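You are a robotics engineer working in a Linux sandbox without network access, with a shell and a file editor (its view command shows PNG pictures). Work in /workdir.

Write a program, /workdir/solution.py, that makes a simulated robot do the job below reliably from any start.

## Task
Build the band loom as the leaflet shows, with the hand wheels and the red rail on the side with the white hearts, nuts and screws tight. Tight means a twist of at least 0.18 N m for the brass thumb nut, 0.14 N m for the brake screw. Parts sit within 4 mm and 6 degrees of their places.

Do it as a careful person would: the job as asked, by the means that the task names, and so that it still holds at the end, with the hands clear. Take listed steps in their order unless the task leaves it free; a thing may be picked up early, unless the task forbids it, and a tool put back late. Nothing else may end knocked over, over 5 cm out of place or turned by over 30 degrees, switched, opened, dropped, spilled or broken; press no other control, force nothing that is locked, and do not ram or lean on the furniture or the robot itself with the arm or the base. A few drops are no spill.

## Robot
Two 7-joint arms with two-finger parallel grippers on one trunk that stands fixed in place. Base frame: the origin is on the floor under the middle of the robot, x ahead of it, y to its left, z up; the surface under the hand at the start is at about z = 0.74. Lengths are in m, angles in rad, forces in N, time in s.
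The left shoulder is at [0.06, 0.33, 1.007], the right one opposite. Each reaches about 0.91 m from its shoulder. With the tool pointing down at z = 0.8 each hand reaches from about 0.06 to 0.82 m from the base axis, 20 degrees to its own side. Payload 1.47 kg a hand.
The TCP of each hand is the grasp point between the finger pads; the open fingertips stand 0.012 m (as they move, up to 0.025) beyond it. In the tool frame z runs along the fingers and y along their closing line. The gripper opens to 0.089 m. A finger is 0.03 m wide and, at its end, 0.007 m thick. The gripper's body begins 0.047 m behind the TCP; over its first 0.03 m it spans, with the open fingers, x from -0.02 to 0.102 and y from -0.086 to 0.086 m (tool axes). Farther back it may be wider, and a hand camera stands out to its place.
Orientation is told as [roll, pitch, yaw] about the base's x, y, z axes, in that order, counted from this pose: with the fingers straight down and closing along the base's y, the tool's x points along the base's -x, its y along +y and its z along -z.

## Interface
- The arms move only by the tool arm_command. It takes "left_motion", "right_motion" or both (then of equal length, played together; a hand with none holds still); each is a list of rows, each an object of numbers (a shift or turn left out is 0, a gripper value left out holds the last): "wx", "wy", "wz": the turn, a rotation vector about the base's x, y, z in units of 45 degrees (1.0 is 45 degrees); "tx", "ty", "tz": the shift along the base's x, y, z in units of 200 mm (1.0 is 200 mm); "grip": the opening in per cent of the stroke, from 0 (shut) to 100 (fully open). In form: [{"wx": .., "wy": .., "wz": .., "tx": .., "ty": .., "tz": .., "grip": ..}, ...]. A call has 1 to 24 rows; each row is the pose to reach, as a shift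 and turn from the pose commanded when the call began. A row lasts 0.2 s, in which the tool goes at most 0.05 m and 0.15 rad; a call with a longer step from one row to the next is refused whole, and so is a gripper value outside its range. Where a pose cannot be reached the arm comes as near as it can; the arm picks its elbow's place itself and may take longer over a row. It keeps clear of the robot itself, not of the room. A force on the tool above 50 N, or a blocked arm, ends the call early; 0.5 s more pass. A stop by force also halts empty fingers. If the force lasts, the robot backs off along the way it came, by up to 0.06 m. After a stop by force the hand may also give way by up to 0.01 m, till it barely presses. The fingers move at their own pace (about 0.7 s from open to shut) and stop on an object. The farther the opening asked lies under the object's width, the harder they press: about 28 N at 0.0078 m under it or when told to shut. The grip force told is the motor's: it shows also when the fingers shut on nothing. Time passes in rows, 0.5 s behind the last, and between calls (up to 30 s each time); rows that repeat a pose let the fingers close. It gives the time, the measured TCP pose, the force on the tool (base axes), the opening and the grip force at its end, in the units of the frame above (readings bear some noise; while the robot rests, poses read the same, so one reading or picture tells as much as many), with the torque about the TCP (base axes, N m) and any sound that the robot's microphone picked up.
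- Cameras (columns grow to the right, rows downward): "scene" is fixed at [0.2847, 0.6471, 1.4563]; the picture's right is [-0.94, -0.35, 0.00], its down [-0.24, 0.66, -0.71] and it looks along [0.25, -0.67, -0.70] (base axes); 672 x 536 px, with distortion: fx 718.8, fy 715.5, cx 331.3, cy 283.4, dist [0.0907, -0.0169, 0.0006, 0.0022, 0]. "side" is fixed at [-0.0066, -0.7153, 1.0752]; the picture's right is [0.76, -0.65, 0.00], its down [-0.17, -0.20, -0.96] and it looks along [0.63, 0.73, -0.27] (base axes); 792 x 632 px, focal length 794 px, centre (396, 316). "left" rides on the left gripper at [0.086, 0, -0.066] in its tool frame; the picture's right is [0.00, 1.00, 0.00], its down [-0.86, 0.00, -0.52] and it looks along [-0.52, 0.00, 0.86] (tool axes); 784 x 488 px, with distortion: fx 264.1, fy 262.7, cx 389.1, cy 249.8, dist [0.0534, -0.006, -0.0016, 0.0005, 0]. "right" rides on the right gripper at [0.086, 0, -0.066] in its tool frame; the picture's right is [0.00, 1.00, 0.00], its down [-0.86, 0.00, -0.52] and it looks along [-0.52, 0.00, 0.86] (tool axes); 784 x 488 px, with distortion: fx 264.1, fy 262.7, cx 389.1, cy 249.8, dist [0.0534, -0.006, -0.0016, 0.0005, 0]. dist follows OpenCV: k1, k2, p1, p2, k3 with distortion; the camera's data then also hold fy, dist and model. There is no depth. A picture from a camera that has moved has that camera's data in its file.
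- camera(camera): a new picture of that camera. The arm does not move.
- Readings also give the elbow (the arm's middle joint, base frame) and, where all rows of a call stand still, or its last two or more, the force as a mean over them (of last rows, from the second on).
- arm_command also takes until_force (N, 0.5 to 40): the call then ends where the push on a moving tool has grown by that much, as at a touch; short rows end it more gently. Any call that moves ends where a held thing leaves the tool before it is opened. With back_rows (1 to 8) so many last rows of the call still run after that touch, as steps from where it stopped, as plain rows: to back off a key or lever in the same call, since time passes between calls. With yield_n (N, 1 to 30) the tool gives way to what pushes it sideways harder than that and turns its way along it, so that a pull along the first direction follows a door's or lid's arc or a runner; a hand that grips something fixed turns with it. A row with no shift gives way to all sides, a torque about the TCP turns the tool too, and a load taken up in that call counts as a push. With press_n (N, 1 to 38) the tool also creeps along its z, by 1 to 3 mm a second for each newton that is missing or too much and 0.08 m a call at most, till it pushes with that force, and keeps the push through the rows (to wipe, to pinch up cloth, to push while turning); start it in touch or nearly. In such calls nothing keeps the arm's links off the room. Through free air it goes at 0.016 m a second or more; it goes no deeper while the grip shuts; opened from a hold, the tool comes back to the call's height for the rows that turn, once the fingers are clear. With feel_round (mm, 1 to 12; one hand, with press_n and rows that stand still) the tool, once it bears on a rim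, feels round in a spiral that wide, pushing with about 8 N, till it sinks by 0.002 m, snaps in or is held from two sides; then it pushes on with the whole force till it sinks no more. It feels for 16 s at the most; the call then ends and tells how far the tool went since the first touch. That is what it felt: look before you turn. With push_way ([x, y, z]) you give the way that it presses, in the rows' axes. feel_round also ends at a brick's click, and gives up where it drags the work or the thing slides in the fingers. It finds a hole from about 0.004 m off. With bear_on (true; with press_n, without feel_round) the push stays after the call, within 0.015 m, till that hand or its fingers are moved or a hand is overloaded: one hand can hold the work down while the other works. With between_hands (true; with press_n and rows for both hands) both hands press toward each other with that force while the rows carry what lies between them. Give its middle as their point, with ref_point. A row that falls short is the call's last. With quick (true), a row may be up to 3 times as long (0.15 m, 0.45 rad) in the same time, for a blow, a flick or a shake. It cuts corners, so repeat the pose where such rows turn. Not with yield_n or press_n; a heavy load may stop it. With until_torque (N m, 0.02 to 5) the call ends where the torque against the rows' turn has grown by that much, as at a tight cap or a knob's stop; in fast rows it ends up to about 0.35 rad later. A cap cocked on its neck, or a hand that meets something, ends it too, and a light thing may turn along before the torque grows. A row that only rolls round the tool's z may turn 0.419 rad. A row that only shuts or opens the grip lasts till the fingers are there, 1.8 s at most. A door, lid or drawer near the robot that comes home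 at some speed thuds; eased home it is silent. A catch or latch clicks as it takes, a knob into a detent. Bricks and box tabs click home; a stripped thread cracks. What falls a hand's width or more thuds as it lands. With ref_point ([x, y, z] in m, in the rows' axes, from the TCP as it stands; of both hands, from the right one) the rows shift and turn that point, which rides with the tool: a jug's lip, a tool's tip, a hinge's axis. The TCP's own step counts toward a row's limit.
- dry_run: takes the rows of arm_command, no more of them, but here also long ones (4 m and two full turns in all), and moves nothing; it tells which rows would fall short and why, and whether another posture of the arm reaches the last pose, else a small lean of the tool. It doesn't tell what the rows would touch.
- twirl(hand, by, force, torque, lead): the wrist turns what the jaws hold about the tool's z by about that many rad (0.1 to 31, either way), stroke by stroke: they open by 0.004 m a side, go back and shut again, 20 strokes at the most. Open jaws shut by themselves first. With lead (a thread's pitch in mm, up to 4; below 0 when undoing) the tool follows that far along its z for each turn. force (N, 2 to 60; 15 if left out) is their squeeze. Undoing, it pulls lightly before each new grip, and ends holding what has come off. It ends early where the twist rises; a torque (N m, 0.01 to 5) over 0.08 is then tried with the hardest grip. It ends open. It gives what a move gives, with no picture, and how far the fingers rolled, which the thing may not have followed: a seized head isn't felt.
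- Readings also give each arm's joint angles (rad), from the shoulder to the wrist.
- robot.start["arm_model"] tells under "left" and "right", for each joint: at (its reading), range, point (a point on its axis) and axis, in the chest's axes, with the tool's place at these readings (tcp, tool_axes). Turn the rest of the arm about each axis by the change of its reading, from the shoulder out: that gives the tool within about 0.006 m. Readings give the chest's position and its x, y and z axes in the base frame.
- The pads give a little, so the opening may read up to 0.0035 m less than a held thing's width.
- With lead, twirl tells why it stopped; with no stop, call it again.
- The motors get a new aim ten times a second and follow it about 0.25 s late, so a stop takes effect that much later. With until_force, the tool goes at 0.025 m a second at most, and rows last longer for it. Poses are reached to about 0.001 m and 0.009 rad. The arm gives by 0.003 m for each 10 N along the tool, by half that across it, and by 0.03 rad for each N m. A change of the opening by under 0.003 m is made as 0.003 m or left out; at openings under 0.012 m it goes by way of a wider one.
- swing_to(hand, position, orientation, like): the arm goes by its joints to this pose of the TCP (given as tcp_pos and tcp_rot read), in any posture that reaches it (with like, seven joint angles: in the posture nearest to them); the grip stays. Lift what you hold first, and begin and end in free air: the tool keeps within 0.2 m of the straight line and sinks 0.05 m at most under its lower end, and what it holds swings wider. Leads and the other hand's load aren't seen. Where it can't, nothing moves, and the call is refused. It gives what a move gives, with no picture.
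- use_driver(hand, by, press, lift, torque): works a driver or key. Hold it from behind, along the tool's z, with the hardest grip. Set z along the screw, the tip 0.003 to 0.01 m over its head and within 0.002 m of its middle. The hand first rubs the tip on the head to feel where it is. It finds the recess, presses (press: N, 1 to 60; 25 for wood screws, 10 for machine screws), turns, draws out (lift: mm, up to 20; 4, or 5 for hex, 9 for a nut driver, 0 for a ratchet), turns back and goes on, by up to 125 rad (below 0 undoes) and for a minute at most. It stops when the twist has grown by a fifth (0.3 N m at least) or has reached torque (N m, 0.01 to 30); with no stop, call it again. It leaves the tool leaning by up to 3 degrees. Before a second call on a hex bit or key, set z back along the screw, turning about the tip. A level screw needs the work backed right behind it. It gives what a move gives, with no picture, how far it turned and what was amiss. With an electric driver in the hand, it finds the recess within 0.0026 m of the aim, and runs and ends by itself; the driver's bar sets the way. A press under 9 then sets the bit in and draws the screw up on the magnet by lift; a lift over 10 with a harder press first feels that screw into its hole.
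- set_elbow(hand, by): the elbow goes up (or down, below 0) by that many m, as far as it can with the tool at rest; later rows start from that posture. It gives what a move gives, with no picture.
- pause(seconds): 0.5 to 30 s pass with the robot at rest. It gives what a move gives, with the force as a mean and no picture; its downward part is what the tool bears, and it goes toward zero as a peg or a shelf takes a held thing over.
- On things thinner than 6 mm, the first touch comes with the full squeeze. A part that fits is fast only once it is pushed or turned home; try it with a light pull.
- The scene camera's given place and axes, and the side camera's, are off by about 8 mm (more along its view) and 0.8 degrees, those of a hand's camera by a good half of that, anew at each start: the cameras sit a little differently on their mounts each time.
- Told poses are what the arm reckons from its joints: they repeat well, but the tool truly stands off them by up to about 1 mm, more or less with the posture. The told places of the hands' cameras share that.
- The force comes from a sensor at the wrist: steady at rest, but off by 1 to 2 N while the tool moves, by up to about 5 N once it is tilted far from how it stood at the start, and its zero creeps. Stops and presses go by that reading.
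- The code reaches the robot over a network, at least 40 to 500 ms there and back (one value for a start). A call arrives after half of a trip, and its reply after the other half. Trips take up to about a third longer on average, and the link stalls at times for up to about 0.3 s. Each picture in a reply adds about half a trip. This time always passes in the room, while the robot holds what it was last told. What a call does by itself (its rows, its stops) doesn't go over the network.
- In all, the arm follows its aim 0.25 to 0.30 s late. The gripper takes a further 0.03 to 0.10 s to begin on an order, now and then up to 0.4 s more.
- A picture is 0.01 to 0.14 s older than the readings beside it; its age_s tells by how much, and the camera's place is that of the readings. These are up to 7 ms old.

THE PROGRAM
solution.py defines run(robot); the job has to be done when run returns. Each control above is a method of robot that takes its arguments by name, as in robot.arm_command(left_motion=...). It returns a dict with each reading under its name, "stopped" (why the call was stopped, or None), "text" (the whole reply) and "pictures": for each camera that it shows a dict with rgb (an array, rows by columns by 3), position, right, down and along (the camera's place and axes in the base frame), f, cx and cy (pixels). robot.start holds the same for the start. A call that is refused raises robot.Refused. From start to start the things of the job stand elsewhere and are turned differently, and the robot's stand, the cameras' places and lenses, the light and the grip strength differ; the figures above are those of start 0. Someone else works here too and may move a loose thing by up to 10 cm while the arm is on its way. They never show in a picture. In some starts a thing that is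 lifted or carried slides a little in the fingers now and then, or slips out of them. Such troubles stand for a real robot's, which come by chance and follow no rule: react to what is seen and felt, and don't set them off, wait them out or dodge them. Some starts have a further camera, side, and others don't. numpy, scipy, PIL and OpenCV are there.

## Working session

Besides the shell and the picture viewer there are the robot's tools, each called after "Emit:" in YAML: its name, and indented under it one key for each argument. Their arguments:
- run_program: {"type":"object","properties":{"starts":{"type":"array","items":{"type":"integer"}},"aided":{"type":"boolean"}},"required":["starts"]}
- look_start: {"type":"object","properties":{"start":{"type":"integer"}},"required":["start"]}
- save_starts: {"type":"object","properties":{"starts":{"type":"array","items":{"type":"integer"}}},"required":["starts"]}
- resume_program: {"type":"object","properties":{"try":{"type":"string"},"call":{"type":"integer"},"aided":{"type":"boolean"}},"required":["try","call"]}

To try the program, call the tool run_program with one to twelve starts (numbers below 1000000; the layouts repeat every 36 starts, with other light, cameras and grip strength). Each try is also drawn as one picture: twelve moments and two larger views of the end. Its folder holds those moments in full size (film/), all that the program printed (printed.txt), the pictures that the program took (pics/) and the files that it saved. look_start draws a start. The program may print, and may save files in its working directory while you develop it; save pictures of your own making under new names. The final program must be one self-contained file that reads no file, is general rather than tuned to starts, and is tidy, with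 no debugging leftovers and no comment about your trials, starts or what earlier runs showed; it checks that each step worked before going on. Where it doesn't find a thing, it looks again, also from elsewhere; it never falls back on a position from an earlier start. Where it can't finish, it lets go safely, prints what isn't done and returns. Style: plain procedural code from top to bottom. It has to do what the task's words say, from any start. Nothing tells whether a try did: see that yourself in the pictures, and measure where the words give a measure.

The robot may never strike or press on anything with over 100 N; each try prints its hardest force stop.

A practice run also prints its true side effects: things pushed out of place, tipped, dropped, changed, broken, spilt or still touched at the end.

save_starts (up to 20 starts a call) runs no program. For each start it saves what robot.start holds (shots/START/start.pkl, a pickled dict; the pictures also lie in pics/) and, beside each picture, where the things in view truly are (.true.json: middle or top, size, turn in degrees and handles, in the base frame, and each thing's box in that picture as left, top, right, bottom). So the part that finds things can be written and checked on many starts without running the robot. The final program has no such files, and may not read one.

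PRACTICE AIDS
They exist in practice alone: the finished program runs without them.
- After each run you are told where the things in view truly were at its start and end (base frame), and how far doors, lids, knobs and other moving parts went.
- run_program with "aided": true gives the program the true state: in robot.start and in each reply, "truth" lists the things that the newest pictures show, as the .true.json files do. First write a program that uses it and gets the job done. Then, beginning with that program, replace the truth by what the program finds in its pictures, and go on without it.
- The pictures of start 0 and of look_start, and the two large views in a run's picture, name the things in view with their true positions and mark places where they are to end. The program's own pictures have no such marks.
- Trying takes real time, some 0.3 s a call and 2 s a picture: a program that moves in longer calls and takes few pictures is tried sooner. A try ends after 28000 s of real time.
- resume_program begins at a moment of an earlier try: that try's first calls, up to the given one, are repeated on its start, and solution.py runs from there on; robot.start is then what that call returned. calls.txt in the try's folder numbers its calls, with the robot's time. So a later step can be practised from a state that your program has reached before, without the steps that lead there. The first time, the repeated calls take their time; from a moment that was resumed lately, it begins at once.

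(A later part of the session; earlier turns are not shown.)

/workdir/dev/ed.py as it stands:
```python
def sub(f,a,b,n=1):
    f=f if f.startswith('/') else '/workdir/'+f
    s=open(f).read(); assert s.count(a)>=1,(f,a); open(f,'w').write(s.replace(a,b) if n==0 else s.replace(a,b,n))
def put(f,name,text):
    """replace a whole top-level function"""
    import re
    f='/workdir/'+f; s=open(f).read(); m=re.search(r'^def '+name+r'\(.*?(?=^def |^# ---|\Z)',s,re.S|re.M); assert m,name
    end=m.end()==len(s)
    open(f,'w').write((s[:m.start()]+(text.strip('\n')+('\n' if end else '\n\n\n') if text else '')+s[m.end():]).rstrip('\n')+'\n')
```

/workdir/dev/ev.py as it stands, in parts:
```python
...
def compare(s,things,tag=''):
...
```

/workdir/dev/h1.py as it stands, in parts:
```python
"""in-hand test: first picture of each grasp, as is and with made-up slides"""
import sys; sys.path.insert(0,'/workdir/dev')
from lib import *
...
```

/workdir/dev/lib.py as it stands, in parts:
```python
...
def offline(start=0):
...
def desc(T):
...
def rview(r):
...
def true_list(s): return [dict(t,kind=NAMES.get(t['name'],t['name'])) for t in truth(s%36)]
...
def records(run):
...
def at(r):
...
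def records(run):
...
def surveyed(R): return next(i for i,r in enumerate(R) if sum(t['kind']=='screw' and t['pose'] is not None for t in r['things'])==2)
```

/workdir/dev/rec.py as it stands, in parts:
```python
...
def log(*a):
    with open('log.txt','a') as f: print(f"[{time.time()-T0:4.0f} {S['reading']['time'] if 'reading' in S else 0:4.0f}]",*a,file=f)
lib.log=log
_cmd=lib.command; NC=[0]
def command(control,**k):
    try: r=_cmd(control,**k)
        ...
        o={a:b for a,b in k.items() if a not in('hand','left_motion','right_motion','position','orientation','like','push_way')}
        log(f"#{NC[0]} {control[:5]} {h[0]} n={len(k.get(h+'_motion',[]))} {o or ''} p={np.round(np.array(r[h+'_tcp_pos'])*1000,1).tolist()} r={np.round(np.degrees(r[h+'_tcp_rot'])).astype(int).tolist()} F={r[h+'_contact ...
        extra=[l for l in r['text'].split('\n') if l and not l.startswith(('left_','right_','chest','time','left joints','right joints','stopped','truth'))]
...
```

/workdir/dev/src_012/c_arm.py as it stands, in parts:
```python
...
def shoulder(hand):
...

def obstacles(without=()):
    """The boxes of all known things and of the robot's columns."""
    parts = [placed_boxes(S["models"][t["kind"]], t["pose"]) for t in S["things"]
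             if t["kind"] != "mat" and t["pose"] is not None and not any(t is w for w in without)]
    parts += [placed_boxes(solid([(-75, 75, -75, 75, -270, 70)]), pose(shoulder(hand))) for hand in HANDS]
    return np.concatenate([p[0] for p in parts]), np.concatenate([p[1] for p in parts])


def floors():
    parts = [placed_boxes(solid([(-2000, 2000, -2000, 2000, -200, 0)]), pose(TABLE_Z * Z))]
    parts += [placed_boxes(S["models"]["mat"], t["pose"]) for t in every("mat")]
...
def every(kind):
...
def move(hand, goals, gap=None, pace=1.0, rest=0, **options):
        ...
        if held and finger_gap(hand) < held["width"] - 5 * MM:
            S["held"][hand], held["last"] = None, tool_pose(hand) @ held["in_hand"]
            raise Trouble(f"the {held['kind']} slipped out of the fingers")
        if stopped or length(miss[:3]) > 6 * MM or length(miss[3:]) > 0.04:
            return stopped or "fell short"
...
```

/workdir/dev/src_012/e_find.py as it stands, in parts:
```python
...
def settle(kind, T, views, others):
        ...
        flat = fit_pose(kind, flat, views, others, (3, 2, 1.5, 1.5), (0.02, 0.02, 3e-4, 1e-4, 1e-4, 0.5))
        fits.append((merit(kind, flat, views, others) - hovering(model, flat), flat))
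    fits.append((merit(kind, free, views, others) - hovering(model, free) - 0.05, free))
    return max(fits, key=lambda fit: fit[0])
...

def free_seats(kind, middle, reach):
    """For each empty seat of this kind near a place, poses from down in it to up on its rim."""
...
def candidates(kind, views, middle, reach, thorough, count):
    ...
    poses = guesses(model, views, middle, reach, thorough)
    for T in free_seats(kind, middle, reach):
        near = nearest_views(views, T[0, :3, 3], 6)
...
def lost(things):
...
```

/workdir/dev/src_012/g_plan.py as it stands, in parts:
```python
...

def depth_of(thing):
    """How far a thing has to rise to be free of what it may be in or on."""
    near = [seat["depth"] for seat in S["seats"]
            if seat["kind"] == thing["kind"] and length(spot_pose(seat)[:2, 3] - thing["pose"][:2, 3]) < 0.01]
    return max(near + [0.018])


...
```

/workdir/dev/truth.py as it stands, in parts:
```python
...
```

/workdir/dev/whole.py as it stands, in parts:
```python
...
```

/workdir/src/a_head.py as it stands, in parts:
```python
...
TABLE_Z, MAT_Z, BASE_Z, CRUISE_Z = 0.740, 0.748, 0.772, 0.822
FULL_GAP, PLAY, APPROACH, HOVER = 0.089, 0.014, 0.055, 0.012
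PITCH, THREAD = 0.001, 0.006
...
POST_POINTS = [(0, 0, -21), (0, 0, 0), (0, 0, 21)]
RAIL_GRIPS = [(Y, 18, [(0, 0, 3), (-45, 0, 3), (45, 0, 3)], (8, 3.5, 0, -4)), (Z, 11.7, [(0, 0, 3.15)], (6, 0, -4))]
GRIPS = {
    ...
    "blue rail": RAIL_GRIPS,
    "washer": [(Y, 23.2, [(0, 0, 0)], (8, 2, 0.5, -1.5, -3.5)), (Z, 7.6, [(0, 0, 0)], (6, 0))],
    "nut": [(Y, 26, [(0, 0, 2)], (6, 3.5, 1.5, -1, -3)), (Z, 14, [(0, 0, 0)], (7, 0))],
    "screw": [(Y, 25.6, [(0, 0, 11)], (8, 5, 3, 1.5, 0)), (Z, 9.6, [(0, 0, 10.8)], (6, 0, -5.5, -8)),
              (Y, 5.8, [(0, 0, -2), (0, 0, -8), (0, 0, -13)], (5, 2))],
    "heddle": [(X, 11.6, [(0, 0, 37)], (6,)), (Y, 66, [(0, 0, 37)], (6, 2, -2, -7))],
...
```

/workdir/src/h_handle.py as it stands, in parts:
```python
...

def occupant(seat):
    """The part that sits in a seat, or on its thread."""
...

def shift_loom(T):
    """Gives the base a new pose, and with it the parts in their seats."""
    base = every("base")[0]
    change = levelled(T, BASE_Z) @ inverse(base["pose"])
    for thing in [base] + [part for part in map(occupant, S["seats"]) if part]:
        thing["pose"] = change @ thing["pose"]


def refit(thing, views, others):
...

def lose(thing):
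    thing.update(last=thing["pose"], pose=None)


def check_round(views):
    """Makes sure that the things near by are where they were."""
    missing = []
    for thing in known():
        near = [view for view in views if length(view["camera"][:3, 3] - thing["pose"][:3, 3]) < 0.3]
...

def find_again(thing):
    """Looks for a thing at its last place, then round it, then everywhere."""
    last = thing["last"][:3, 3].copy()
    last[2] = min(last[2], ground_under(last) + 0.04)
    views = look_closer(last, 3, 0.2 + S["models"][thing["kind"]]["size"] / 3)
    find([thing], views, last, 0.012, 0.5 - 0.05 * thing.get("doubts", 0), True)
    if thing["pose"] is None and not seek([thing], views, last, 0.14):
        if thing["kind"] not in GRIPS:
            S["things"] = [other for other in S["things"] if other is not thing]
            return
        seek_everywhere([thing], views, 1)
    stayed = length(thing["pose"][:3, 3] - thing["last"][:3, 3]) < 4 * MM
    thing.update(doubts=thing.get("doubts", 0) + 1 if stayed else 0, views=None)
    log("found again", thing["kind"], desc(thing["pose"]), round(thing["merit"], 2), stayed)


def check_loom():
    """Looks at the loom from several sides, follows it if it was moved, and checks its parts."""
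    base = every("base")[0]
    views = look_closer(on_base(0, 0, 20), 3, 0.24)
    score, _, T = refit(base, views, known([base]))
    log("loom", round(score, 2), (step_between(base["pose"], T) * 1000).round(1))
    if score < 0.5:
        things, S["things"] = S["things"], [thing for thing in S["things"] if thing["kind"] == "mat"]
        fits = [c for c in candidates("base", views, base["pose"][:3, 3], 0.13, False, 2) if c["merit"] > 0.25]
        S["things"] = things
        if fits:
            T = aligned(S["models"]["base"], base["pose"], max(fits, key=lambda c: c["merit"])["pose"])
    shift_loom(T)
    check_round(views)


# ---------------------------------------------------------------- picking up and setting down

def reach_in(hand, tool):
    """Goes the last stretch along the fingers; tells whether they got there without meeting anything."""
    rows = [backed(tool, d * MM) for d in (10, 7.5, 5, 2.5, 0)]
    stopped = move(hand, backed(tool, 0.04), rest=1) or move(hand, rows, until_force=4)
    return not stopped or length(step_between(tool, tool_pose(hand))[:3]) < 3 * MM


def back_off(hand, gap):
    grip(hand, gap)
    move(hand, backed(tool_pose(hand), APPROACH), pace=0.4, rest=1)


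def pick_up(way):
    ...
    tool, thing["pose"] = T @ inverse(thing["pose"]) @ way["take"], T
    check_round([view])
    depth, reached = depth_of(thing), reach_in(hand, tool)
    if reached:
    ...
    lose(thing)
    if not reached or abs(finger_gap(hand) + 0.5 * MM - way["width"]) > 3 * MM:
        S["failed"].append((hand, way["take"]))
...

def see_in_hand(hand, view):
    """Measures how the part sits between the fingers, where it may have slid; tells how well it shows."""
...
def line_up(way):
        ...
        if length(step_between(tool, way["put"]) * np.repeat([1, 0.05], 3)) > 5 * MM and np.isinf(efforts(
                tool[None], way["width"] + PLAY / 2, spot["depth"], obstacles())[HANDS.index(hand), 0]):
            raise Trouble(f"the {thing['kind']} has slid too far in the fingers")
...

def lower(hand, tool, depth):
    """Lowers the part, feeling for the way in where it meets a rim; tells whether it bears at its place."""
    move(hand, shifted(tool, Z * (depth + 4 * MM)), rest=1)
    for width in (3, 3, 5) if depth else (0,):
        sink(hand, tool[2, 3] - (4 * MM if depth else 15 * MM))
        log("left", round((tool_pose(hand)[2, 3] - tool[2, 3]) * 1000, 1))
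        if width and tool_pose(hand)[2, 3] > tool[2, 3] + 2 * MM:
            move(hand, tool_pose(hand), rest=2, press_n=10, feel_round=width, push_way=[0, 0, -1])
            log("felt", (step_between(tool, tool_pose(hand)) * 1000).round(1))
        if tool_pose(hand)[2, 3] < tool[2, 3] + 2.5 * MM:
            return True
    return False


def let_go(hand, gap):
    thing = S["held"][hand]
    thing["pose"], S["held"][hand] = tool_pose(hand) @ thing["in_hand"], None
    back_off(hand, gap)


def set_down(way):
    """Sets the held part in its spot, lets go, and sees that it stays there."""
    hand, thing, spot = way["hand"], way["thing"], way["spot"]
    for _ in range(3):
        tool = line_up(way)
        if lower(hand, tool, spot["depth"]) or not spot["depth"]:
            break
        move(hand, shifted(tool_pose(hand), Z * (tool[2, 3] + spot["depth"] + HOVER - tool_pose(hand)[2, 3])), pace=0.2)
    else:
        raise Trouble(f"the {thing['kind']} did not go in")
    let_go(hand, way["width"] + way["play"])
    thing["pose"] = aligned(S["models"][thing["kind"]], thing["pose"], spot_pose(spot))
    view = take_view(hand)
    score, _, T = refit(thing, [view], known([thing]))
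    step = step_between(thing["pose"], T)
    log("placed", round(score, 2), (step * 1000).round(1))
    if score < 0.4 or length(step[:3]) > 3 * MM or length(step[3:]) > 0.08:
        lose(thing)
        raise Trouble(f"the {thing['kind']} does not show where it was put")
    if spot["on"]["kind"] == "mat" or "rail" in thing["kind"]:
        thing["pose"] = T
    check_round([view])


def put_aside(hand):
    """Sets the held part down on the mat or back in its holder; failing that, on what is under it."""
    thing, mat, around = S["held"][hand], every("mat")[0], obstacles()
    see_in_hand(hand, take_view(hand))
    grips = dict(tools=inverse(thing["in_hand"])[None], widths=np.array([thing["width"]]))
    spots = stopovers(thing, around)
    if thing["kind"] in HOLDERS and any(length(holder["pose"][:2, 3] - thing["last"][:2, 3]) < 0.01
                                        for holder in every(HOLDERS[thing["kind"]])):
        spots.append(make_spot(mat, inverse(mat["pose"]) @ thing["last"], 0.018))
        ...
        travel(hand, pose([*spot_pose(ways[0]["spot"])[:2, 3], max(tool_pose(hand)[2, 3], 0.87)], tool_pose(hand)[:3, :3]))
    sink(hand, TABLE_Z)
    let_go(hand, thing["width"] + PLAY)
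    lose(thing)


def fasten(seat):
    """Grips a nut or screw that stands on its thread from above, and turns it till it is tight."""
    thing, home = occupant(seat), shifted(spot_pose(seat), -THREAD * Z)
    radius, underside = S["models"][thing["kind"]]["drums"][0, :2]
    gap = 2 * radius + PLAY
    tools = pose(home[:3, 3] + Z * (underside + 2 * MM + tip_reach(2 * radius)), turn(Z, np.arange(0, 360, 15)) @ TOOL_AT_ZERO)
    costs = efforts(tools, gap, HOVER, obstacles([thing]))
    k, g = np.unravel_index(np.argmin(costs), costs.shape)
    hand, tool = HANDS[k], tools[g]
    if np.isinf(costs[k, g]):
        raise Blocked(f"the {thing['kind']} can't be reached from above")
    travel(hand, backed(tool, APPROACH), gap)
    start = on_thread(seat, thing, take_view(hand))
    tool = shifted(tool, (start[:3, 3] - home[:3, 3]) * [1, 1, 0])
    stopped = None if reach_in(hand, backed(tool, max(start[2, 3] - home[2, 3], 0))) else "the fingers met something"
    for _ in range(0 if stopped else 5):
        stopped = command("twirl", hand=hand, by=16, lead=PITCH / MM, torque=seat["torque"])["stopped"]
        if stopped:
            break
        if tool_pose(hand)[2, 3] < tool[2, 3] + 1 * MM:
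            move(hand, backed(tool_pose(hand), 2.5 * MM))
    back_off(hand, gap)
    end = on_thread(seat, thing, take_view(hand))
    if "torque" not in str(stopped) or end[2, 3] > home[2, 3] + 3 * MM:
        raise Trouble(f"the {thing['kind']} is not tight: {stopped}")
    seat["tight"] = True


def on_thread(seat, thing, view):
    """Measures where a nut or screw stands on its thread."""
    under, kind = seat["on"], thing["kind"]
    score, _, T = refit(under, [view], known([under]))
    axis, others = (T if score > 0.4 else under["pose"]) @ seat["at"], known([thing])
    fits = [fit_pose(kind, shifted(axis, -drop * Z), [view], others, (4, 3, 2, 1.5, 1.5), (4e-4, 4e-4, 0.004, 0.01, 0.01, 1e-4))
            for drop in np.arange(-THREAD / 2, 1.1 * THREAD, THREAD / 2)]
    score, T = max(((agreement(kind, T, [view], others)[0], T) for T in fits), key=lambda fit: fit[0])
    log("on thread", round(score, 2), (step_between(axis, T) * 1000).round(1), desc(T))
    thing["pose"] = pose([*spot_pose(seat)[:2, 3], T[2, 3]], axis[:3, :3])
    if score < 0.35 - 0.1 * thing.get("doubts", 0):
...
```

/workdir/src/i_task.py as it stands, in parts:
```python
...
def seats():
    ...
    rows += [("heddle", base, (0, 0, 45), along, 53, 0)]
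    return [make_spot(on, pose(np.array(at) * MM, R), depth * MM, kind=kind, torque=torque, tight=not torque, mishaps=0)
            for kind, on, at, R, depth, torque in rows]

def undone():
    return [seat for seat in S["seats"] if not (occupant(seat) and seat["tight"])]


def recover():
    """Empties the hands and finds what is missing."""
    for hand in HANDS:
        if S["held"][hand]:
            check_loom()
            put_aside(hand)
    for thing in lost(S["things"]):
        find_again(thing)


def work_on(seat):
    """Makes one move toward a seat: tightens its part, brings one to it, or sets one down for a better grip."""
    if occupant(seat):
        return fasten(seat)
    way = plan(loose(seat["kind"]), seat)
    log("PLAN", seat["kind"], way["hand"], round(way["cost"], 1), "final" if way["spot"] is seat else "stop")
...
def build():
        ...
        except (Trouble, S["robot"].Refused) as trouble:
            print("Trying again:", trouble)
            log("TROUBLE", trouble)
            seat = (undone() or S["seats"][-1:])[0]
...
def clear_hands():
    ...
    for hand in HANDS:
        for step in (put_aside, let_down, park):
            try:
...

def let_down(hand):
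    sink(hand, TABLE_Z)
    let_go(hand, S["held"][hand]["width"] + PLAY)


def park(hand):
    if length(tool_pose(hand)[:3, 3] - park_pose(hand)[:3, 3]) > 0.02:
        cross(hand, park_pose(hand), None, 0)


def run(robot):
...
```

```bash
cd /workdir; cat > /tmp/e1.py <<'E'
import sys; sys.path.insert(0,'/workdir/dev')
from ed import *
H='src/h_handle.py'
put(H,'occupant','''
def seated():
    return [seat["part"] for seat in S["seats"] if seat["part"]]


def claim(thing):
    """Notes the seat in which a thing sits, or on whose thread it stands."""
    model = S["models"][thing["kind"]]
    for seat in empty_seats(thing["kind"]):
        goal = spot_pose(seat)
        x, y, z = thing["pose"][:3, 3] - goal[:3, 3]
        z -= np.clip(z, -THREAD * bool(seat["torque"]), 0)
        angle = angles_to(model, thing["pose"][:3, :3], goal[None, :3, :3])[0]
        if length(np.array([x, y, z])) < 3 * MM and angle < np.clip(0.2 / model["radius"], 1.5, 8):
            seat["part"] = thing


def covered(thing):
    """Whether a seated part lies on this one."""
    boxes = placed_boxes(S["models"][thing["kind"]], shifted(thing["pose"], 0.01 * Z))
    return any(gaps(boxes, placed_boxes(S["models"][part["kind"]], part["pose"])).min() < -2 * MM
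               for part in seated() if part["pose"][2, 3] > thing["pose"][2, 3] + 5 * MM)
''')
put(H,'loose','''
def loose(things):
    return [thing for thing in things if not any(thing is part for part in seated())]
''')
put(H,'shift_loom','''
def shift_loom(T):
    """Gives the base a new pose, and with it the parts in their seats."""
    base = every("base")[0]
    change = levelled(T, BASE_Z) @ inverse(base["pose"])
    for thing in [base] + seated():
        thing["pose"] = change @ thing["pose"]
''')
put(H,'lose','''
def follow_loom(views, held=()):
    """Measures the base anew, for the work may have dragged it; tells how well it shows."""
    base, fits = every("base")[0], []
    model, others, start = S["models"]["base"], known([base]) + list(held), base["pose"]
    x, y, angle = (a.ravel() for a in np.meshgrid(np.arange(-24, 25, 2), np.arange(-24, 25, 2), np.arange(-6, 7)))
    tries, scores = start @ pose(np.c_[x, y, 0 * x] * MM, turn(Z, angle)), np.zeros(len(x))
    for view in views:
        edges = shown_edges(model, start, view, others)[::2]
        if len(edges):
            scores += len(edges) * outline_match(model, tries, prepared(view, "blue", ()), 2 * MM, edges)[1]
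    for T, bonus in ((start, 0.03), (tries[np.argmax(scores)], 0)):
        shift_loom(T)
        score, count, T = refit(base, views, others)
        fits.append((score * (count > 0.05) + bonus, T))
    score, T = max(fits, key=lambda fit: fit[0])
    log("loom", [round(fit[0], 2) for fit in fits], (step_between(start, T) * 1000).round(1))
    shift_loom(T if score > SURE else start)
    return score


def lose(thing, last=None):
    """Notes that a thing is not known to be where it was."""
    thing.update(last=thing["pose"] if last is None else last, pose=None)
    for seat in S["seats"]:
        if seat["part"] is thing:
            seat["part"] = None
''')
put(H,'check_round','''
def check_round(views, things):
    """Makes sure that those of the things that are near by are where they were."""
    missing = []
    for thing in things:
        near = [view for view in views if length(view["camera"][:3, 3] - thing["pose"][:3, 3]) < 0.32]
        if near and thing["kind"] not in ("mat", "leaflet", "base"):
            score, count, T = refit(thing, near, known([thing]))
            moved = len(near) > 1 and length(T[:3, 3] - thing["pose"][:3, 3]) > (3 + thing.get("doubts", 0)) * MM
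            log("   round", thing["kind"], round(score, 2), round(count, 2), (step_between(thing["pose"], T) * 1000).round(1)) if count > 0.5 and score < 0.45 or len(views) > 1 and not loose([thing]) else None
            if count > 0.5 and (moved or score < 0.28 - 0.14 * thing.get("doubts", 0)):
                missing.append(thing)
    for thing in missing:
        lose(thing)
    if missing:
        raise Trouble(f"the {missing[0]['kind']} does not show where it was")
''')
put(H,'find_again','''
def find_again(thing):
    """Looks for a thing at its last place, then round it, then everywhere."""
    last = thing["last"][:3, 3].copy()
    views = look_closer(last, 3, 0.2 + S["models"][thing["kind"]]["size"] / 3)
    find([thing], views, last, 0.012, 0.45 - 0.05 * thing.get("doubts", 0), True)
    if thing["pose"] is None and not seek([thing], views, last, 0.14):
        if thing["kind"] not in GRIPS:
            S["things"] = [other for other in S["things"] if other is not thing]
            return
        seek_everywhere([thing], views, 1)
    stayed = length(thing["pose"][:3, 3] - thing["last"][:3, 3]) < 4 * MM
    thing.update(doubts=thing.get("doubts", 0) + 1 if stayed else 0, views=None)
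    claim(thing)
    log("found again", thing["kind"], desc(thing["pose"]), round(thing["merit"], 2), stayed, "loose" if loose([thing]) else "seated")
''')
put(H,'check_loom','''
def check_loom():
    """Looks at the loom from several sides, follows it if it was moved, and checks the parts that lie uppermost."""
    base = every("base")[0]
    views = look_closer(on_base(0, 0, 20), 3, 0.24)
    if follow_loom(views) < SURE:
        things, S["things"] = S["things"], [thing for thing in S["things"] if thing["kind"] == "mat"]
        fits = [c for c in candidates("base", views, base["pose"][:3, 3], 0.13, False, 2) if c["merit"] > 0.25]
        S["things"] = things
        if fits:
            shift_loom(aligned(S["models"]["base"], base["pose"], max(fits, key=lambda c: c["merit"])["pose"]))
            follow_loom(views)
    check_round(views, [part for part in seated() if not covered(part)])


def locate(spot, view, held=()):
    """Measures in a picture what a spot is on; tells whether that shows."""
    under = spot["on"]
    if under["kind"] == "mat":
        return True
    if follow_loom([view], held) < SURE and under["kind"] == "base":
        return False
    if under["kind"] != "base":
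        score, _, T = refit(under, [view], known([under]) + list(held))
        log("ref", round(score, 2), (step_between(under["pose"], T) * 1000).round(1))
        if score < LIKELY:
            return False
        under["pose"] = T
    return True
''')
sub(H,'''    check_round([view])
    depth, reached''','''    check_round([view], loose(known([thing])))
    depth, reached''')
sub(H,'abs(finger_gap(hand) + 0.5 * MM - way["width"]) > 3 * MM','not -2.8 * MM < finger_gap(hand) - way["width"] < 1.2 * MM')
put(H,'see_in_hand','''
def see_in_hand(hand, view, doubt=0.1):
    """Measures how the part sits between the fingers; a slide has to fit better than no slide by the doubt."""
    thing, tool, others = S["held"][hand], view["tool"], known()
    kind, start, view = thing["kind"], view["tool"] @ thing["in_hand"], dict(view, gap=view["gap"] + 3 * MM)
    model, level = S["models"][kind], unit(np.cross(tool[:3, 1], Z))
    axes = np.stack([level, tool[:3, 1], np.cross(level, tool[:3, 1])], 1)
    pad = pose(apply(tool, Z * (tip_reach(thing["width"]) - 6 * MM)), axes)
    expected = len(shown_edges(model, start, view, others))

    def support(T):
        return agreement(kind, T, [view], others)[0] * min(len(shown_edges(model, T, view, others)) / max(expected, 1), 1)

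    def worth(T):
        aside, _, rise, _, angle, _ = step_between(np.eye(4), inverse(pad) @ T @ inverse(start) @ pad)
        slight = -rise < 2 * MM and abs(angle) < 0.1
        return support(T) - doubt * (1 + slight) - 12 * abs(aside) - max(-4 * rise, 30 * rise) - 0.35 * abs(angle)

    best = fit_pose(kind, start, [view], others, (3, 2, 2), (15e-5, 6e-4, 15e-5, 0.003, 0.002, 0.003), axes)
    guesses = [pad @ pose(-drop * MM * Z, turn(Y, angle)) @ inverse(pad) @ start
               for drop in (-3, 0, 3, 6, 10, 15) for angle in (0, -6, 6, -13, 13, -22, 22)]
    fits = [fit_pose(kind, T, [view], others, (6, 4, 3, 2), (7e-4, 6e-4, 0.004, 0.003, 0.04, 0.003), axes) for T in guesses]
    slid = max(fits, key=worth)
    log("in hand", round(support(best), 2), (step_between(thing["in_hand"], inverse(tool) @ best) * 1000).round(1), "slid?", round(worth(slid), 2), round(support(slid), 2), (step_between(start, slid) * 1000).round(1), "SLID" if worth(slid) > support(best) else "")
    best = slid if worth(slid) > support(best) else best
    if support(best) > 0.3:
        thing["in_hand"] = inverse(tool) @ best
''')
put(H,'line_up','''
def line_up(way, doubt):
    """Holds the part over its spot and measures both in one picture; gives the tool pose that seats it."""
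    hand, thing, spot, tool = way["hand"], way["thing"], way["spot"], way["put"]
    model = S["models"][thing["kind"]]
    for _ in range(5):
        tool = aligned(model, tool @ thing["in_hand"], spot_pose(spot)) @ inverse(thing["in_hand"])
        if length(step_between(tool, way["put"]) * np.repeat([1, 0.05], 3)) > 5 * MM and np.isinf(efforts(
                tool[None], way["width"] + PLAY / 2, spot["depth"], obstacles())[HANDS.index(hand), 0]):
            raise Trouble(f"the {thing['kind']} has slid too far in the fingers")
        travel(hand, shifted(tool, Z * (spot["depth"] + HOVER)))
        view = take_view(hand)
        see_in_hand(hand, view, doubt)
        if not locate(spot, view, [dict(thing, pose=view["tool"] @ thing["in_hand"])]):
            check_loom()
            continue
        better = aligned(model, tool @ thing["in_hand"], spot_pose(spot)) @ inverse(thing["in_hand"])
        step = step_between(tool, better)
        if length(step[:3]) < 4 * MM and length(step[3:]) < 0.07:
            return better
    raise Trouble(f"the {thing['kind']} could not be lined up")
''')
put(H,'sink','''
def sink(hand, goal, level=np.inf):
    """Lowers the tool gently onto a pose till it bears; below the level, it makes sure that it didn't just graze."""
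    while True:
        rises = np.arange(tool_pose(hand)[2, 3] - goal[2, 3], 0, -1.25 * MM)[1:]
        stopped = move(hand, shifted(goal, np.outer(np.r_[rises, 0], Z)), until_force=4)
        if not stopped or tool_pose(hand)[2, 3] > level - 0.7 * MM:
            return
        level = tool_pose(hand)[2, 3]
''')
put(H,'lower','''
def lower(hand, tool, depth):
    """Lowers the part into its seat, trying a little aside where it meets a rim; tells how much too high it ends."""
    across = unit(tool[:3, 1] * [1, 1, 0])
    grid = sorted(itertools.product(range(-3, 4), range(-2, 3)), key=lambda step: step[0] ** 2 + 1.7 * step[1] ** 2)
    shifts = 0.6 * MM * np.array(grid[1:27]) @ [np.cross(Z, across), across]
    aim, lift, level, waiting = tool, depth + HOVER, np.inf, []
    while True:
        move(hand, [pose([*tool_pose(hand)[:2, 3], tool[2, 3] + lift], tool[:3, :3]), shifted(aim, lift * Z)], rest=1)
        before = tool_pose(hand)
        sink(hand, shifted(aim, -5 * MM * Z), tool[2, 3] + level)
        left = tool_pose(hand)[2, 3] - tool[2, 3]
        log("left", round(left * 1000, 1), "aim", (np.array([np.cross(Z, across), across]) @ np.c_[aim[:3, 3] - tool[:3, 3], before[:3, 3] - tool[:3, 3], tool_pose(hand)[:3, 3] - tool[:3, 3]] * 1000).T.ravel().round(1), (step_between(aim, tool_pose(hand))[3:] * 1000).round())
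        if left < level - 3 * MM:
            level, waiting = left, list(shifted(aim, shifts[:6 if left < SLACK else None]))
        if left < 2 * MM or not waiting:
            return left
        aim, lift = waiting.pop(0), left + 2.5 * MM
''')
put(H,'set_down','''
def set_down(way):
    """Sets the held part in its spot, lets go, and sees that it stays there."""
    hand, thing, spot, left = way["hand"], way["thing"], way["spot"], 0
    for doubt in (0.1, 0.03):
        tool = line_up(way, doubt)
        if spot["depth"]:
            left = lower(hand, tool, spot["depth"])
        else:
            sink(hand, shifted(tool, -0.015 * Z))
        if left < SLACK:
            break
        move(hand, shifted(tool_pose(hand), Z * (spot["depth"] + HOVER - left)), pace=0.2)
    else:
        raise Trouble(f"the {thing['kind']} did not go in")
    let_go(hand, way["width"] + way["play"])
    view = take_view(hand)
    shown = locate(spot, view, [thing])
    thing["pose"] = aligned(S["models"][thing["kind"]], thing["pose"], spot_pose(spot))
    score, _, T = refit(thing, [view], known([thing]))
    step = step_between(thing["pose"], T)
    log("placed", round(score, 2), (step * 1000).round(1))
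    if "torque" in spot:
        spot.update(tight=not spot["torque"], turned=0)
    if not shown or left > 3 * MM or score < 0.35 or length(step[:3]) > 2.5 * MM or length(step[3:]) > 0.08:
        lose(thing)
        raise Trouble(f"the {thing['kind']} needs a second look")
    if spot["on"]["kind"] == "mat" or "rail" in thing["kind"]:
        thing["pose"] = T
    claim(thing)
    check_round([view], loose(known([thing])))
''')
sub(H,'''    sink(hand, TABLE_Z)
    let_go(hand, thing["width"] + PLAY)
    lose(thing)
''','''    let_down(hand)


def let_down(hand):
    """Lowers the held part till it bears on whatever is under it, and lets go."""
    thing = S["held"][hand]
    sink(hand, shifted(tool_pose(hand), Z * (TABLE_Z - tool_pose(hand)[2, 3])))
    let_go(hand, thing["width"] + PLAY)
    lose(thing)
''')
put('src/i_task.py','let_down','')
put(H,'fasten','''
def fasten(seat):
    """Grips a nut or screw that stands on its thread from above, and turns it till it is tight."""
    thing, kind = seat["part"], seat["kind"]
    radius, underside = S["models"][kind]["drums"][0, :2]
    gap, rise = 2 * radius + PLAY, underside + 2 * MM + tip_reach(2 * radius) - THREAD
    tools = pose(spot_pose(seat)[:3, 3] + rise * Z, turn(Z, np.arange(0, 360, 15)) @ TOOL_AT_ZERO)
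    costs = efforts(tools, gap, HOVER, obstacles([thing]))
    k, g = np.unravel_index(np.argmin(costs), costs.shape)
    if np.isinf(costs[k, g]):
        raise Blocked(f"the {kind} can't be reached from above")
    hand = HANDS[k]
    travel(hand, backed(tools[g], APPROACH), gap)
    on_thread(seat, take_view(hand))
    home, stopped = pose(spot_pose(seat)[:3, 3] + rise * Z, tools[g, :3, :3]), None
    if not reach_in(hand, backed(home, THREAD - thread_run(seat))):
        stopped = "the fingers met something"
        S["failed"].append((hand, tools[g]))
    for _ in range(0 if stopped else 4):
        reply = command("twirl", hand=hand, by=15, lead=PITCH / MM, torque=seat["torque"])
        stopped, seat["turned"] = reply["stopped"], seat["turned"] + abs(reply["fingers rolled"])
        if stopped:
            break
        if tool_pose(hand)[2, 3] < home[2, 3] + 0.5 * MM:
            move(hand, backed(tool_pose(hand), 2.5 * MM))
    back_off(hand, gap)
    log("turned", seat["turned"])
    drop = on_thread(seat, take_view(hand))
    if "torque" not in str(stopped) or max(drop, thread_run(seat)) < 0.75 * THREAD:
        lose(thing)
        raise Trouble(f"the {kind} is not tight: {stopped}")
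    seat["tight"], thing["pose"] = True, aligned(S["models"][kind], thing["pose"], shifted(spot_pose(seat), -THREAD * Z))


def thread_run(seat):
    """How far the turns made so far should have taken a nut or screw down its thread."""
    return min(seat["turned"] * PITCH / (2 * np.pi), THREAD)
''')
put(H,'on_thread','''
def on_thread(seat, view):
    """Makes sure that a nut or screw is on its thread, and measures how far down it is."""
    thing, kind = seat["part"], seat["kind"]
    shown, axis, others = locate(seat, view), spot_pose(seat), known([thing])
    fits = [fit_pose(kind, shifted(axis, -drop * Z), [view], others, (4, 3, 2, 1.5, 1.5), (4e-4, 4e-4, 0.004, 0.01, 0.01, 1e-4))
            for drop in np.arange(0, 1.1 * THREAD, THREAD / 2)]
    score, T = max(((agreement(kind, T, [view], others)[0], T) for T in fits), key=lambda fit: fit[0])
    log("on thread", round(score, 2), (step_between(axis, T) * 1000).round(1), desc(T))
    thing["pose"] = shifted(axis, -thread_run(seat) * Z)
    if not shown:
        check_loom()
    elif score < 0.3 - 0.1 * thing.get("doubts", 0):
        lose(thing)
        raise Trouble(f"the {kind} does not show on its thread")
    return axis[2, 3] - T[2, 3]
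''')
sub('src/a_head.py','FULL_GAP, PLAY, APPROACH, HOVER = 0.089, 0.014, 0.055, 0.012','FULL_GAP, PLAY, APPROACH, HOVER, SLACK = 0.089, 0.014, 0.055, 0.012, 0.008')
sub('src/a_head.py','(Z, 11.7, [(0, 0, 3.15)]','(Z, 12, [(0, 0, 3)]')
sub('src/a_head.py','[(Y, 23.2, [(0, 0, 0)], (8, 2, 0.5, -1.5, -3.5)), (Z, 7.6,','[(Y, 24, [(0, 0, 0)], (8, 2, 0.5, -1.5, -3.5)), (Z, 8,')
sub('src/a_head.py','[(Y, 25.6, [(0, 0, 11)], (8, 5, 3, 1.5, 0)), (Z, 9.6, [(0, 0, 10.8)]','[(Y, 26, [(0, 0, 11)], (8, 5, 3, 1.5, 0)), (Z, 10, [(0, 0, 11)]')
sub('src/a_head.py','(Y, 5.8,','(Y, 6,')
F='src/e_find.py'
put(F,'free_seats','''
def empty_seats(kind):
    return [seat for seat in S["seats"] if seat["kind"] == kind and seat["on"]["pose"] is not None and not seat["part"]]


def seat_guesses(kind, middle, reach):
    """For each empty seat of this kind near a place, poses from down in it to up on its rim."""
    return [shifted(spot_pose(seat), np.outer(np.arange(-THREAD * bool(seat["torque"]), min(seat["depth"], 0.025), 0.003), Z))
            for seat in empty_seats(kind) if (np.abs(spot_pose(seat)[:2, 3] - middle[:2]) < np.add(reach, 0.01)).all()]
''')
sub(F,'in free_seats(','in seat_guesses(')
sub(F,'hovering(model, flat)','hovering(kind, flat)'); sub(F,'hovering(model, free)','hovering(kind, free)')
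put(F,'hovering','''
def hovering(kind, T):
    """What speaks against a pose that touches no surface or sinks into one, unless it is at a seat."""
    if any(length(spot_pose(seat)[:2, 3] - T[:2, 3]) < 4 * MM for seat in empty_seats(kind)):
        return 0
    below = [level for level in (TABLE_Z, MAT_Z, BASE_Z) if level <= ground_under(T[:3, 3]) + 0.009]
    height = T[2, 3] - lowest(S["models"][kind], T[:3, :3]) - np.array(below)
    return np.clip(20 * (np.maximum(height - 2 * MM, -height - 1 * MM)), 0, 0.12).min()
''')
C='src/c_arm.py'
put(C,'obstacles','''
def obstacles(without=()):
    """The boxes of the robot's columns and of all things, the lost ones where they were last."""
    skipped = list(without) + list(S["held"].values())
    placed = [(t["kind"], t.get("last") if t["pose"] is None else t["pose"]) for t in S["things"]
              if t["kind"] != "mat" and not any(t is other for other in skipped)]
    parts = [placed_boxes(S["models"][kind], T) for kind, T in placed if T is not None]
    parts += [placed_boxes(solid([(-75, 75, -75, 75, -270, 70)]), pose(shoulder(hand))) for hand in HANDS]
    return np.concatenate([p[0] for p in parts]), np.concatenate([p[1] for p in parts])
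''')
sub(C,'''            S["held"][hand], held["last"] = None, tool_pose(hand) @ held["in_hand"]
''','''            S["held"][hand], held["last"] = None, tool_pose(hand) @ held["in_hand"]
            held["last"][2, 3] = ground_under(held["last"][:3, 3]) + lowest(S["models"][held["kind"]], held["last"][:3, :3])
''')
put(H,'lose','''
def lose(thing):
    """Notes that a thing is not known to be where it was."""
    thing.update(last=thing["pose"], pose=None)
    for seat in S["seats"]:
        if seat["part"] is thing:
            seat["part"] = None
''')
G='src/g_plan.py'
put(G,'depth_of','''
def depth_of(thing):
    """How far a thing has to rise to be free of what it may be in or on."""
    return max([0.018] + [seat["depth"] for seat in empty_seats(thing["kind"])
                          if length(spot_pose(seat)[:2, 3] - thing["pose"][:2, 3]) < 0.01])
''')
T='src/i_task.py'
sub(T,'kind=kind, torque=torque, tight=not torque, mishaps=0)','kind=kind, torque=torque,\n                      part=None, tight=not torque, turned=0, mishaps=0)')
sub(T,'if not (occupant(seat) and seat["tight"])','if not (seat["part"] and seat["tight"])')
put(T,'recover','''
def recover():
    """Empties the hands and finds what is missing, after a look at the loom if it may have been pushed."""
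    missing = [thing["last"][:3, 3] for thing in lost(S["things"])]
    if any(S["held"].values()) or (missing and covers("base", np.array(missing), 0.02).any()):
        check_loom()
    for hand in HANDS:
        if S["held"][hand]:
            put_aside(hand)
    for thing in lost(S["things"]):
        find_again(thing)
''')
sub(T,'''    if occupant(seat):
        return fasten(seat)
    way = plan(loose(seat["kind"]), seat)''','''    if seat["part"]:
        return fasten(seat)
    way = plan(loose(every(seat["kind"])), seat)''')
sub(T,'''            print("Trying again:", trouble)
''','''            say("Trying again:", trouble)
''')
sub('dev/rec.py','lib.log=log\n','lib.log=log\nlib.say=lambda *a:None\n')
sub('dev/rec.py',"F={r[h+'_contact_force']} gap","F={r[h+'_contact_force']} gap")
E
python3 /tmp/e1.py; grep -n "occupant\|free_seats\|sink(" src/*.py; grep -rn "fingers rolled\|fingers_rolled" dev/*.py src/*.py runs/009*/printed.txt runs/01[01]*/printed.txt | head
```

```text
src/h_handle.py:232:def sink(hand, goal, level=np.inf):
src/h_handle.py:251:        sink(hand, shifted(aim, -5 * MM * Z), tool[2, 3] + level)
src/h_handle.py:275:            sink(hand, shifted(tool, -0.015 * Z))
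src/h_handle.py:328:    sink(hand, shifted(tool_pose(hand), Z * (TABLE_Z - tool_pose(hand)[2, 3])))
src/h_handle.py:352:        stopped, seat["turned"] = reply["stopped"], seat["turned"] + abs(reply["fingers rolled"])
```

```bash
cd /workdir; cat > /tmp/e2.py <<'E'
import sys; sys.path.insert(0,'/workdir/dev')
from ed import *
H='src/h_handle.py'
sub(H,'''    if not shown:
        check_loom()
    elif score < 0.3 - 0.1 * thing.get("doubts", 0):
''','''    if score * (shown or thing.get("doubts", 0) > 0) < 0.3 - 0.1 * thing.get("doubts", 0):
''')
sub(H,'''    model = S["models"][thing["kind"]]
    for _ in range(5):
''','''    model, checked = S["models"][thing["kind"]], False
    for _ in range(5):
''')
sub(H,'''pose=view["tool"] @ thing["in_hand"])]):
            check_loom()
            continue
''','''pose=view["tool"] @ thing["in_hand"])]) and not checked:
            check_loom()
            checked = True
            continue
''')
E
python3 /tmp/e2.py
cat > dev/b1.py <<'E'
"""base tracking test: perturbed starts"""
import sys; sys.path.insert(0,'/workdir/dev')
from lib import *
import lib
offline(); lib.log=lambda *a:None
rng=np.random.default_rng(0)
for run in sys.argv[1:]:
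    R=records(run); n0=surveyed(R); out=[]
    for i in range(n0,min(len(R),130),2):
        r=R[i]; v=at(r); base=every('base')[0]
        if not covers('base',v['tool'][None,:3,3],0.0)[0] or v['tool'][2,3]>1.0: continue
        on=[t for t in known([base]) if t['kind']!='mat' and covers('base',t['pose'][None,:3,3],0)[0]]
        S['seats']=[dict(part=t,kind='x') for t in on]
        held=[dict(kind=r['held']['kind'],pose=v['tool']@r['held']['in_hand'])] if r['held'] else []
        B=base['pose']; t0=time.time(); s=follow_loom([v],held); dt=time.time()-t0; A=base['pose']; d=step_between(B,A)*1000; bad=0
        for k in range(2):
            shift_loom(A@pose(np.r_[rng.uniform(-20,20,2),0]*MM,turn(Z,rng.uniform(-4,4)))); s2=follow_loom([v],held); e=step_between(A,base['pose'])*1000
            if length(e[:2])>0.6 or abs(e[5])>5: bad+=1; print('   BAD',run,i,round(s,2),round(s2,2),e.round(1))
        out.append(f"{i}:{s:.2f}"+(f"{d[[0,1,5]].round().astype(int)}" if length(d[:2])>2 else ''))
    print(run,round(dt,1),' '.join(out))
E
export OMP_NUM_THREADS=1; (python3 dev/b1.py 012_start36 012_start38 012_start48 > /tmp/a0 2>&1 & python3 dev/b1.py 012_start66 012_start45 012_start52 >/tmp/a1 2>&1; wait); cat /tmp/a0 /tmp/a1
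cat > solution.py <<'E'
def run(robot):
    r=robot.twirl(hand="left",by=0.5,lead=1.0,torque=0.2)
    print({k:v for k,v in r.items() if not k.startswith(("left","right","chest","text"))})
E
```

```text
   BAD 012_start36 93 0.75 0.67 [ 0.  -1.9  0.   0.   0.   0.1]
   BAD 012_start36 103 0.75 0.67 [-0.  -1.8  0.   0.   0.  -0.5]
012_start36 0.1 23:0.88 25:0.91 33:0.97 37:0.89 39:0.93 47:0.95 59:0.90 63:0.92 65:0.78 69:0.84 71:0.85 75:0.75 77:0.86 81:0.76 83:0.86 85:0.89 87:0.82 93:0.75 95:0.77 97:0.81 103:0.75 105:0.77 107:0.86 109:0.73 111:0.73 121:0.77 127:0.74
012_start38 0.1 26:0.85 28:0.79[ -4  -2 -29] 30:0.84[-4 -2 -6] 32:0.85[-4 -2 -6] 40:0.91 46:0.78 52:0.81 54:0.79[-1  5 -3] 56:0.84[ -8 -11  10] 58:0.87[ -8 -11   9] 74:0.78 80:0.93 82:0.92 88:0.84 100:0.84 106:0.80[-19  -5 -18] 108:0.76[-19  -5 -20] 110:0.76 114:0.90 116:0.88[ -7 -21  25] 118:0.78[ -7 -21  23] 124:0.80[-12 -16  52] 126:0.76[-12 -16  51] 128:0.86
012_start48 0.1 35:0.92 37:0.79 39:0.90 41:0.93 49:0.85[ -2   2 -21] 51:0.85[ -2   3 -21] 65:0.82 67:0.86 69:0.83 71:0.76 79:0.86 81:0.82 89:0.81 91:0.80 99:0.89
   BAD 012_start66 87 0.68 0.59 [0.3 0.8 0.  0.  0.  5.7]
   BAD 012_start66 93 0.85 0.8 [0.  0.7 0.  0.  0.  0.8]
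012_start66 0.1 29:0.95 31:0.87 37:0.88[-2  0 -7] 43:0.78 47:0.90 49:0.88 53:0.88 55:0.84 59:0.75 61:0.86 65:0.84 71:0.85 83:0.93 85:0.87 87:0.68 89:0.86 91:0.67 93:0.85 95:0.75 97:0.79 99:0.74 101:0.79 105:0.78
   BAD 012_start45 98 0.75 0.74 [0.1 0.6 0.  0.  0.  2.9]
   BAD 012_start45 102 0.8 0.8 [0.  0.9 0.  0.  0.  0.9]
   BAD 012_start45 102 0.8 0.79 [0.  0.8 0.  0.  0.  0.9]
   BAD 012_start45 108 0.79 0.77 [-0.   0.8  0.   0.   0.   0.7]
   BAD 012_start45 108 0.79 0.79 [0.  1.  0.  0.  0.  0.8]
012_start45 0.1 26:0.93 28:0.94 30:0.90 32:0.95 54:0.88 64:0.82[-2  1 -1] 68:0.85 70:0.82 74:0.77 76:0.84 80:0.79 82:0.83 86:0.79 88:0.87 90:0.67 98:0.75 100:0.78 102:0.80 108:0.79 124:0.88 126:0.76 128:0.74
012_start52 0.1 23:0.93 25:0.93 29:0.92[-2  3 11] 31:0.79[-2  3  9] 53:0.84[-2  3 12] 55:0.91[-2  3 12] 63:0.89 65:0.89 79:0.78[ 10   4 -63] 81:0.87[ 10   4 -62] 87:0.82 89:0.82 91:0.85 93:0.87 97:0.86 103:0.89 105:0.90 111:0.84[  8   1 -39]
```

Emit:
run_program:
  starts: [0]

```text
start 0: the program ran to its end; ended at 3 s after 1 calls; force stops 0; side effects: none; picture: runs/013_start0/film.png
truly, at the start (base frame, m): notched post middle [0.694, 0.022, 0.774], turned 49.0 degrees; notched post middle [0.54, 0.27, 0.782], turned -97.0 degrees; notched post middle [0.654, 0.354, 0.782], turned 150.0 degrees; notched post middle [0.657, 0.195, 0.782], turned 167.0 degrees; grooved post middle [0.524, 0.328, 0.782], turned -136.0 degrees; wooden washer middle [0.428, 0.187, 0.752], turned 14.0 degrees; grooved post middle [0.722, 0.253, 0.774], turned -70.0 degrees; wooden washer middle [0.487, 0.274, 0.752], turned 171.0 degrees; warp beam middle [0.512, -0.245, 0.77], turned -90.0 degrees; cloth beam middle [0.512, -0.315, 0.77], turned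 -90.0 degrees; brake rail middle [0.365, -0.02, 0.757], turned -90.0 degrees; plain rail middle [0.631, 0.026, 0.757], turned -94.0 degrees; rigid heddle middle [0.56, -0.405, 0.796], turned -90.0 degrees; brass thumb nut middle [0.317, -0.005, 0.755], turned -24.0 degrees; brass thumb nut middle [0.348, 0.255, 0.755], turned 123.0 degrees; brake screw middle [0.389, -0.33, 0.761], turned -70.0 degrees
truly, at the end (base frame, m): notched post middle [0.694, 0.022, 0.774], turned 49.0 degrees; notched post middle [0.54, 0.27, 0.782], turned -97.0 degrees; notched post middle [0.654, 0.354, 0.782], turned 150.0 degrees; notched post middle [0.657, 0.195, 0.782], turned 167.0 degrees; grooved post middle [0.524, 0.328, 0.782], turned -136.0 degrees; wooden washer middle [0.428, 0.187, 0.752], turned 14.0 degrees; grooved post middle [0.722, 0.253, 0.774], turned -70.0 degrees; wooden washer middle [0.487, 0.274, 0.752], turned 171.0 degrees; warp beam middle [0.512, -0.245, 0.77], turned -90.0 degrees; cloth beam middle [0.512, -0.315, 0.77], turned -90.0 degrees; brake rail middle [0.365, -0.02, 0.757], turned -90.0 degrees; plain rail middle [0.631, 0.026, 0.757], turned -94.0 degrees; rigid heddle middle [0.56, -0.405, 0.796], turned -90.0 degrees; brass thumb nut middle [0.317, -0.005, 0.755], turned -24.0 degrees; brass thumb nut middle [0.348, 0.255, 0.755], turned 123.0 degrees; brake screw middle [0.389, -0.33, 0.761], turned -70.0 degrees
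{'stopped': 'the jaws are shut, and hold nothing', 'time': 2.9, 'fingers rolled': 0.0, 'strokes': 0, 'pictures': {}}
```

```bash
cd /workdir; cp dev/whole.py solution.py; cat > dev/ev3.py <<'E'
from ev import *
for run in sys.argv[1:]:
    R=records(run); s=int(run.split('start')[1]); n=next(i for i,r in enumerate(R) if len(r['things'])>2)
    at(R[n]); S['things']=S['things'][:2]; V=[rview(r) for r in R[:n]]
    t0=time.time(); find_parts(V); compare(s,S["things"],f"{n} views {time.time()-t0:.0f}s")
    pickle.dump([{k:v for k,v in t.items() if k!='views'} for t in S['things']],open(f'/workdir/runs/{run}/found.pkl','wb'))
E
cd dev; export OMP_NUM_THREADS=1; (python3 ev3.py 012_start{36,37,38,39,41,45} > /tmp/e1.txt 2>&1 & python3 ev3.py 012_start{48,52,55,57,66} > /tmp/e2.txt 2>&1; wait); cat /tmp/e1.txt /tmp/e2.txt
```

```text
   closer [ 336. -366.  761.]
36 21 views 91s warp69 clot62 hedd60 crad100 hedd100 scre78 red 80 blue84 notc69 groo74 wash80 nut68 scre57 
     screw2 [336.0, -366.5, 761.0] yaw -90.3 tilt 90.0 m0.57
   closer [ 677. -364.  761.]
37 21 views 82s warp68 clot63 hedd60 crad100 hedd100 scre81 red 82 blue72 notc72 groo67 wash83 nut71 scre57 
     screw2 [389.0, -388.2, 760.7] yaw 139.4 tilt 90.0 m0.58
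   closer [616.  10. 744.]
   closer [ 459. -300.  794.]
38 21 views 83s warp67 clot65 hedd58 crad100 hedd100 scre84 red 85 blue79 notc68 groo64 wash75 nut68 scre59 
     screw2 [237.6, -200.1, 760.8] yaw -50.1 tilt 90.0 m0.59
   closer [ 610. -356.  795.]
   closer [ 541. -319.  761.]
39 21 views 83s warp66 clot61 hedd51 crad100 hedd100 scre81 red 83 blue83 notc71 groo71 wash75 nut76 scre55 
     screw2 [540.6, -318.6, 760.4] yaw 100.3 tilt 90.0 m0.56
   closer [452. 180. 751.]
41 21 views 86s warp66 clot62 hedd59 crad100 hedd100 scre83 red 85 blue80 notc70 groo73 wash80 nut54 scre62 
     screw2 [486.4, -241.7, 761.0] yaw -72.8 tilt 90.0 m0.62
   closer [ 560. -357.  795.]
   closer [755.  50. 754.]
   closer [ 381. -312.  761.]
45 21 views 80s warp69 clot65 hedd60 crad100 hedd100 scre78 red 85 blue85 notc75 groo70 wash83 nut70 scre57 
     screw2 [381.6, -312.3, 761.0] yaw -119.6 tilt 90.0 m0.63
   closer [ 573. -369.  765.]
   closer [711. 282. 756.]
   closer [460. 472. 752.]
   closer [ 388. -290.  753.]
48 21 views 75s warp68 clot59 hedd57 crad100 hedd100 scre81 red 82 blue77 notc58 groo43 wash81 nut45 scre60 
     grooved post d6.1 tilt 68/63 dy0 m0.43 at [0.713, 0.281, 0.772] 
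     nut d3.3 tilt 90/90 dy0 m0.45 at [0.459, 0.469, 0.753] 
     screw2 [336.6, -247.4, 761.0] yaw 23.8 tilt 90.0 m0.67 
     screw2 [393.1, -287.0, 742.0] yaw -5.3 tilt 1.5 m0.60
   closer [ 437. -341.  761.]
52 21 views 103s warp69 clot59 hedd56 crad100 hedd100 scre84 red 84 blue82 notc68 groo75 wash82 nut62 scre58 
     screw2 [455.5, -434.0, 761.3] yaw -126.8 tilt 90.0 m0.67
   closer [548. 559. 750.]
55 21 views 77s warp68 clot63 hedd61 crad100 hedd100 scre85 red 84 blue85 notc67 groo80 wash66 nut56 scre61 
     screw2 [581.6, -211.3, 761.1] yaw -89.9 tilt 90.0 m0.65
   closer [ 744. -177.  748.]
57 21 views 104s warp73 clot63 hedd62 crad100 hedd100 scre77 red 86 blue80 notc72 groo79 wash77 nut70 scre63 
     screw2 [284.4, -239.9, 761.0] yaw -41.7 tilt 90.0 m0.65
   closer [ 295. -257.  761.]
   closer [ 347. -215.  761.]
   closer [ 347. -215.  761.]
   closer [745. -90. 755.]
   closer [725. 215. 759.]
66 21 views 103s warp61 clot57 hedd56 crad100 hedd100 scre82 red 83 blue73 notc72 groo73 wash83 nut69 scre49 
     screw2 [295.5, -257.3, 760.1] yaw -91.9 tilt 90.0 m0.56 
     screw2 [719.5, 198.1, 753.0] yaw 4.7 tilt 90.0 m0.49
```

```bash
cd /workdir; python3 - <<'E'
import sys; sys.path.insert(0,'dev')
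from lib import *
for s in (12,30): print([ (t['centre'],t['tilt']) for t in true_list(s) if t['kind']=='screw'])
E
grep -h "have screw " runs/012_start{48,66}/log.txt; cat dev/w4.py
```

```text
[([0.393, -0.287, 0.764], 180)]
[([0.346, -0.214, 0.761], 90)]
[ 523  198]   have screw block [410.4, -355.7, 759.1] yaw -0.1 tilt 0.0 0.81
[ 523  198]   have screw [337.1, -247.8, 760.5] yaw 24.2 tilt 90.0 0.65
[ 523  198]   have screw [393.4, -287.7, 763.4] yaw -179.5 tilt 180.0 0.65
[ 523  165]   have screw block [359.7, -305.1, 759.1] yaw 0.1 tilt 0.0 0.79
[ 523  165]   have screw [295.1, -257.6, 760.5] yaw -90.0 tilt 90.0 0.56
[ 523  165]   have screw [346.5, -213.5, 759.2] yaw -94.1 tilt 87.8 0.44
"""crops round a point: w4.py run x y z half pics..."""
import sys; sys.path.insert(0,'/workdir/dev')
from lib import *
offline()
R=records(sys.argv[1]); c=np.array(list(map(float,sys.argv[2:5])))/1000; h=int(sys.argv[5]); ims=[]
for i in map(int,sys.argv[6:]):
    v=at(R[i]); uv=np.clip(project(v,c)[0].astype(int),0,[783,487])
    ims.append(cv2.copyMakeBorder(v['rgb'],h,h,h,h,0)[uv[1]:uv[1]+2*h,uv[0]:uv[0]+2*h])
sheet(ims,'pics/a.png',cols=4,scale=150/h,labels=sys.argv[6:])
```

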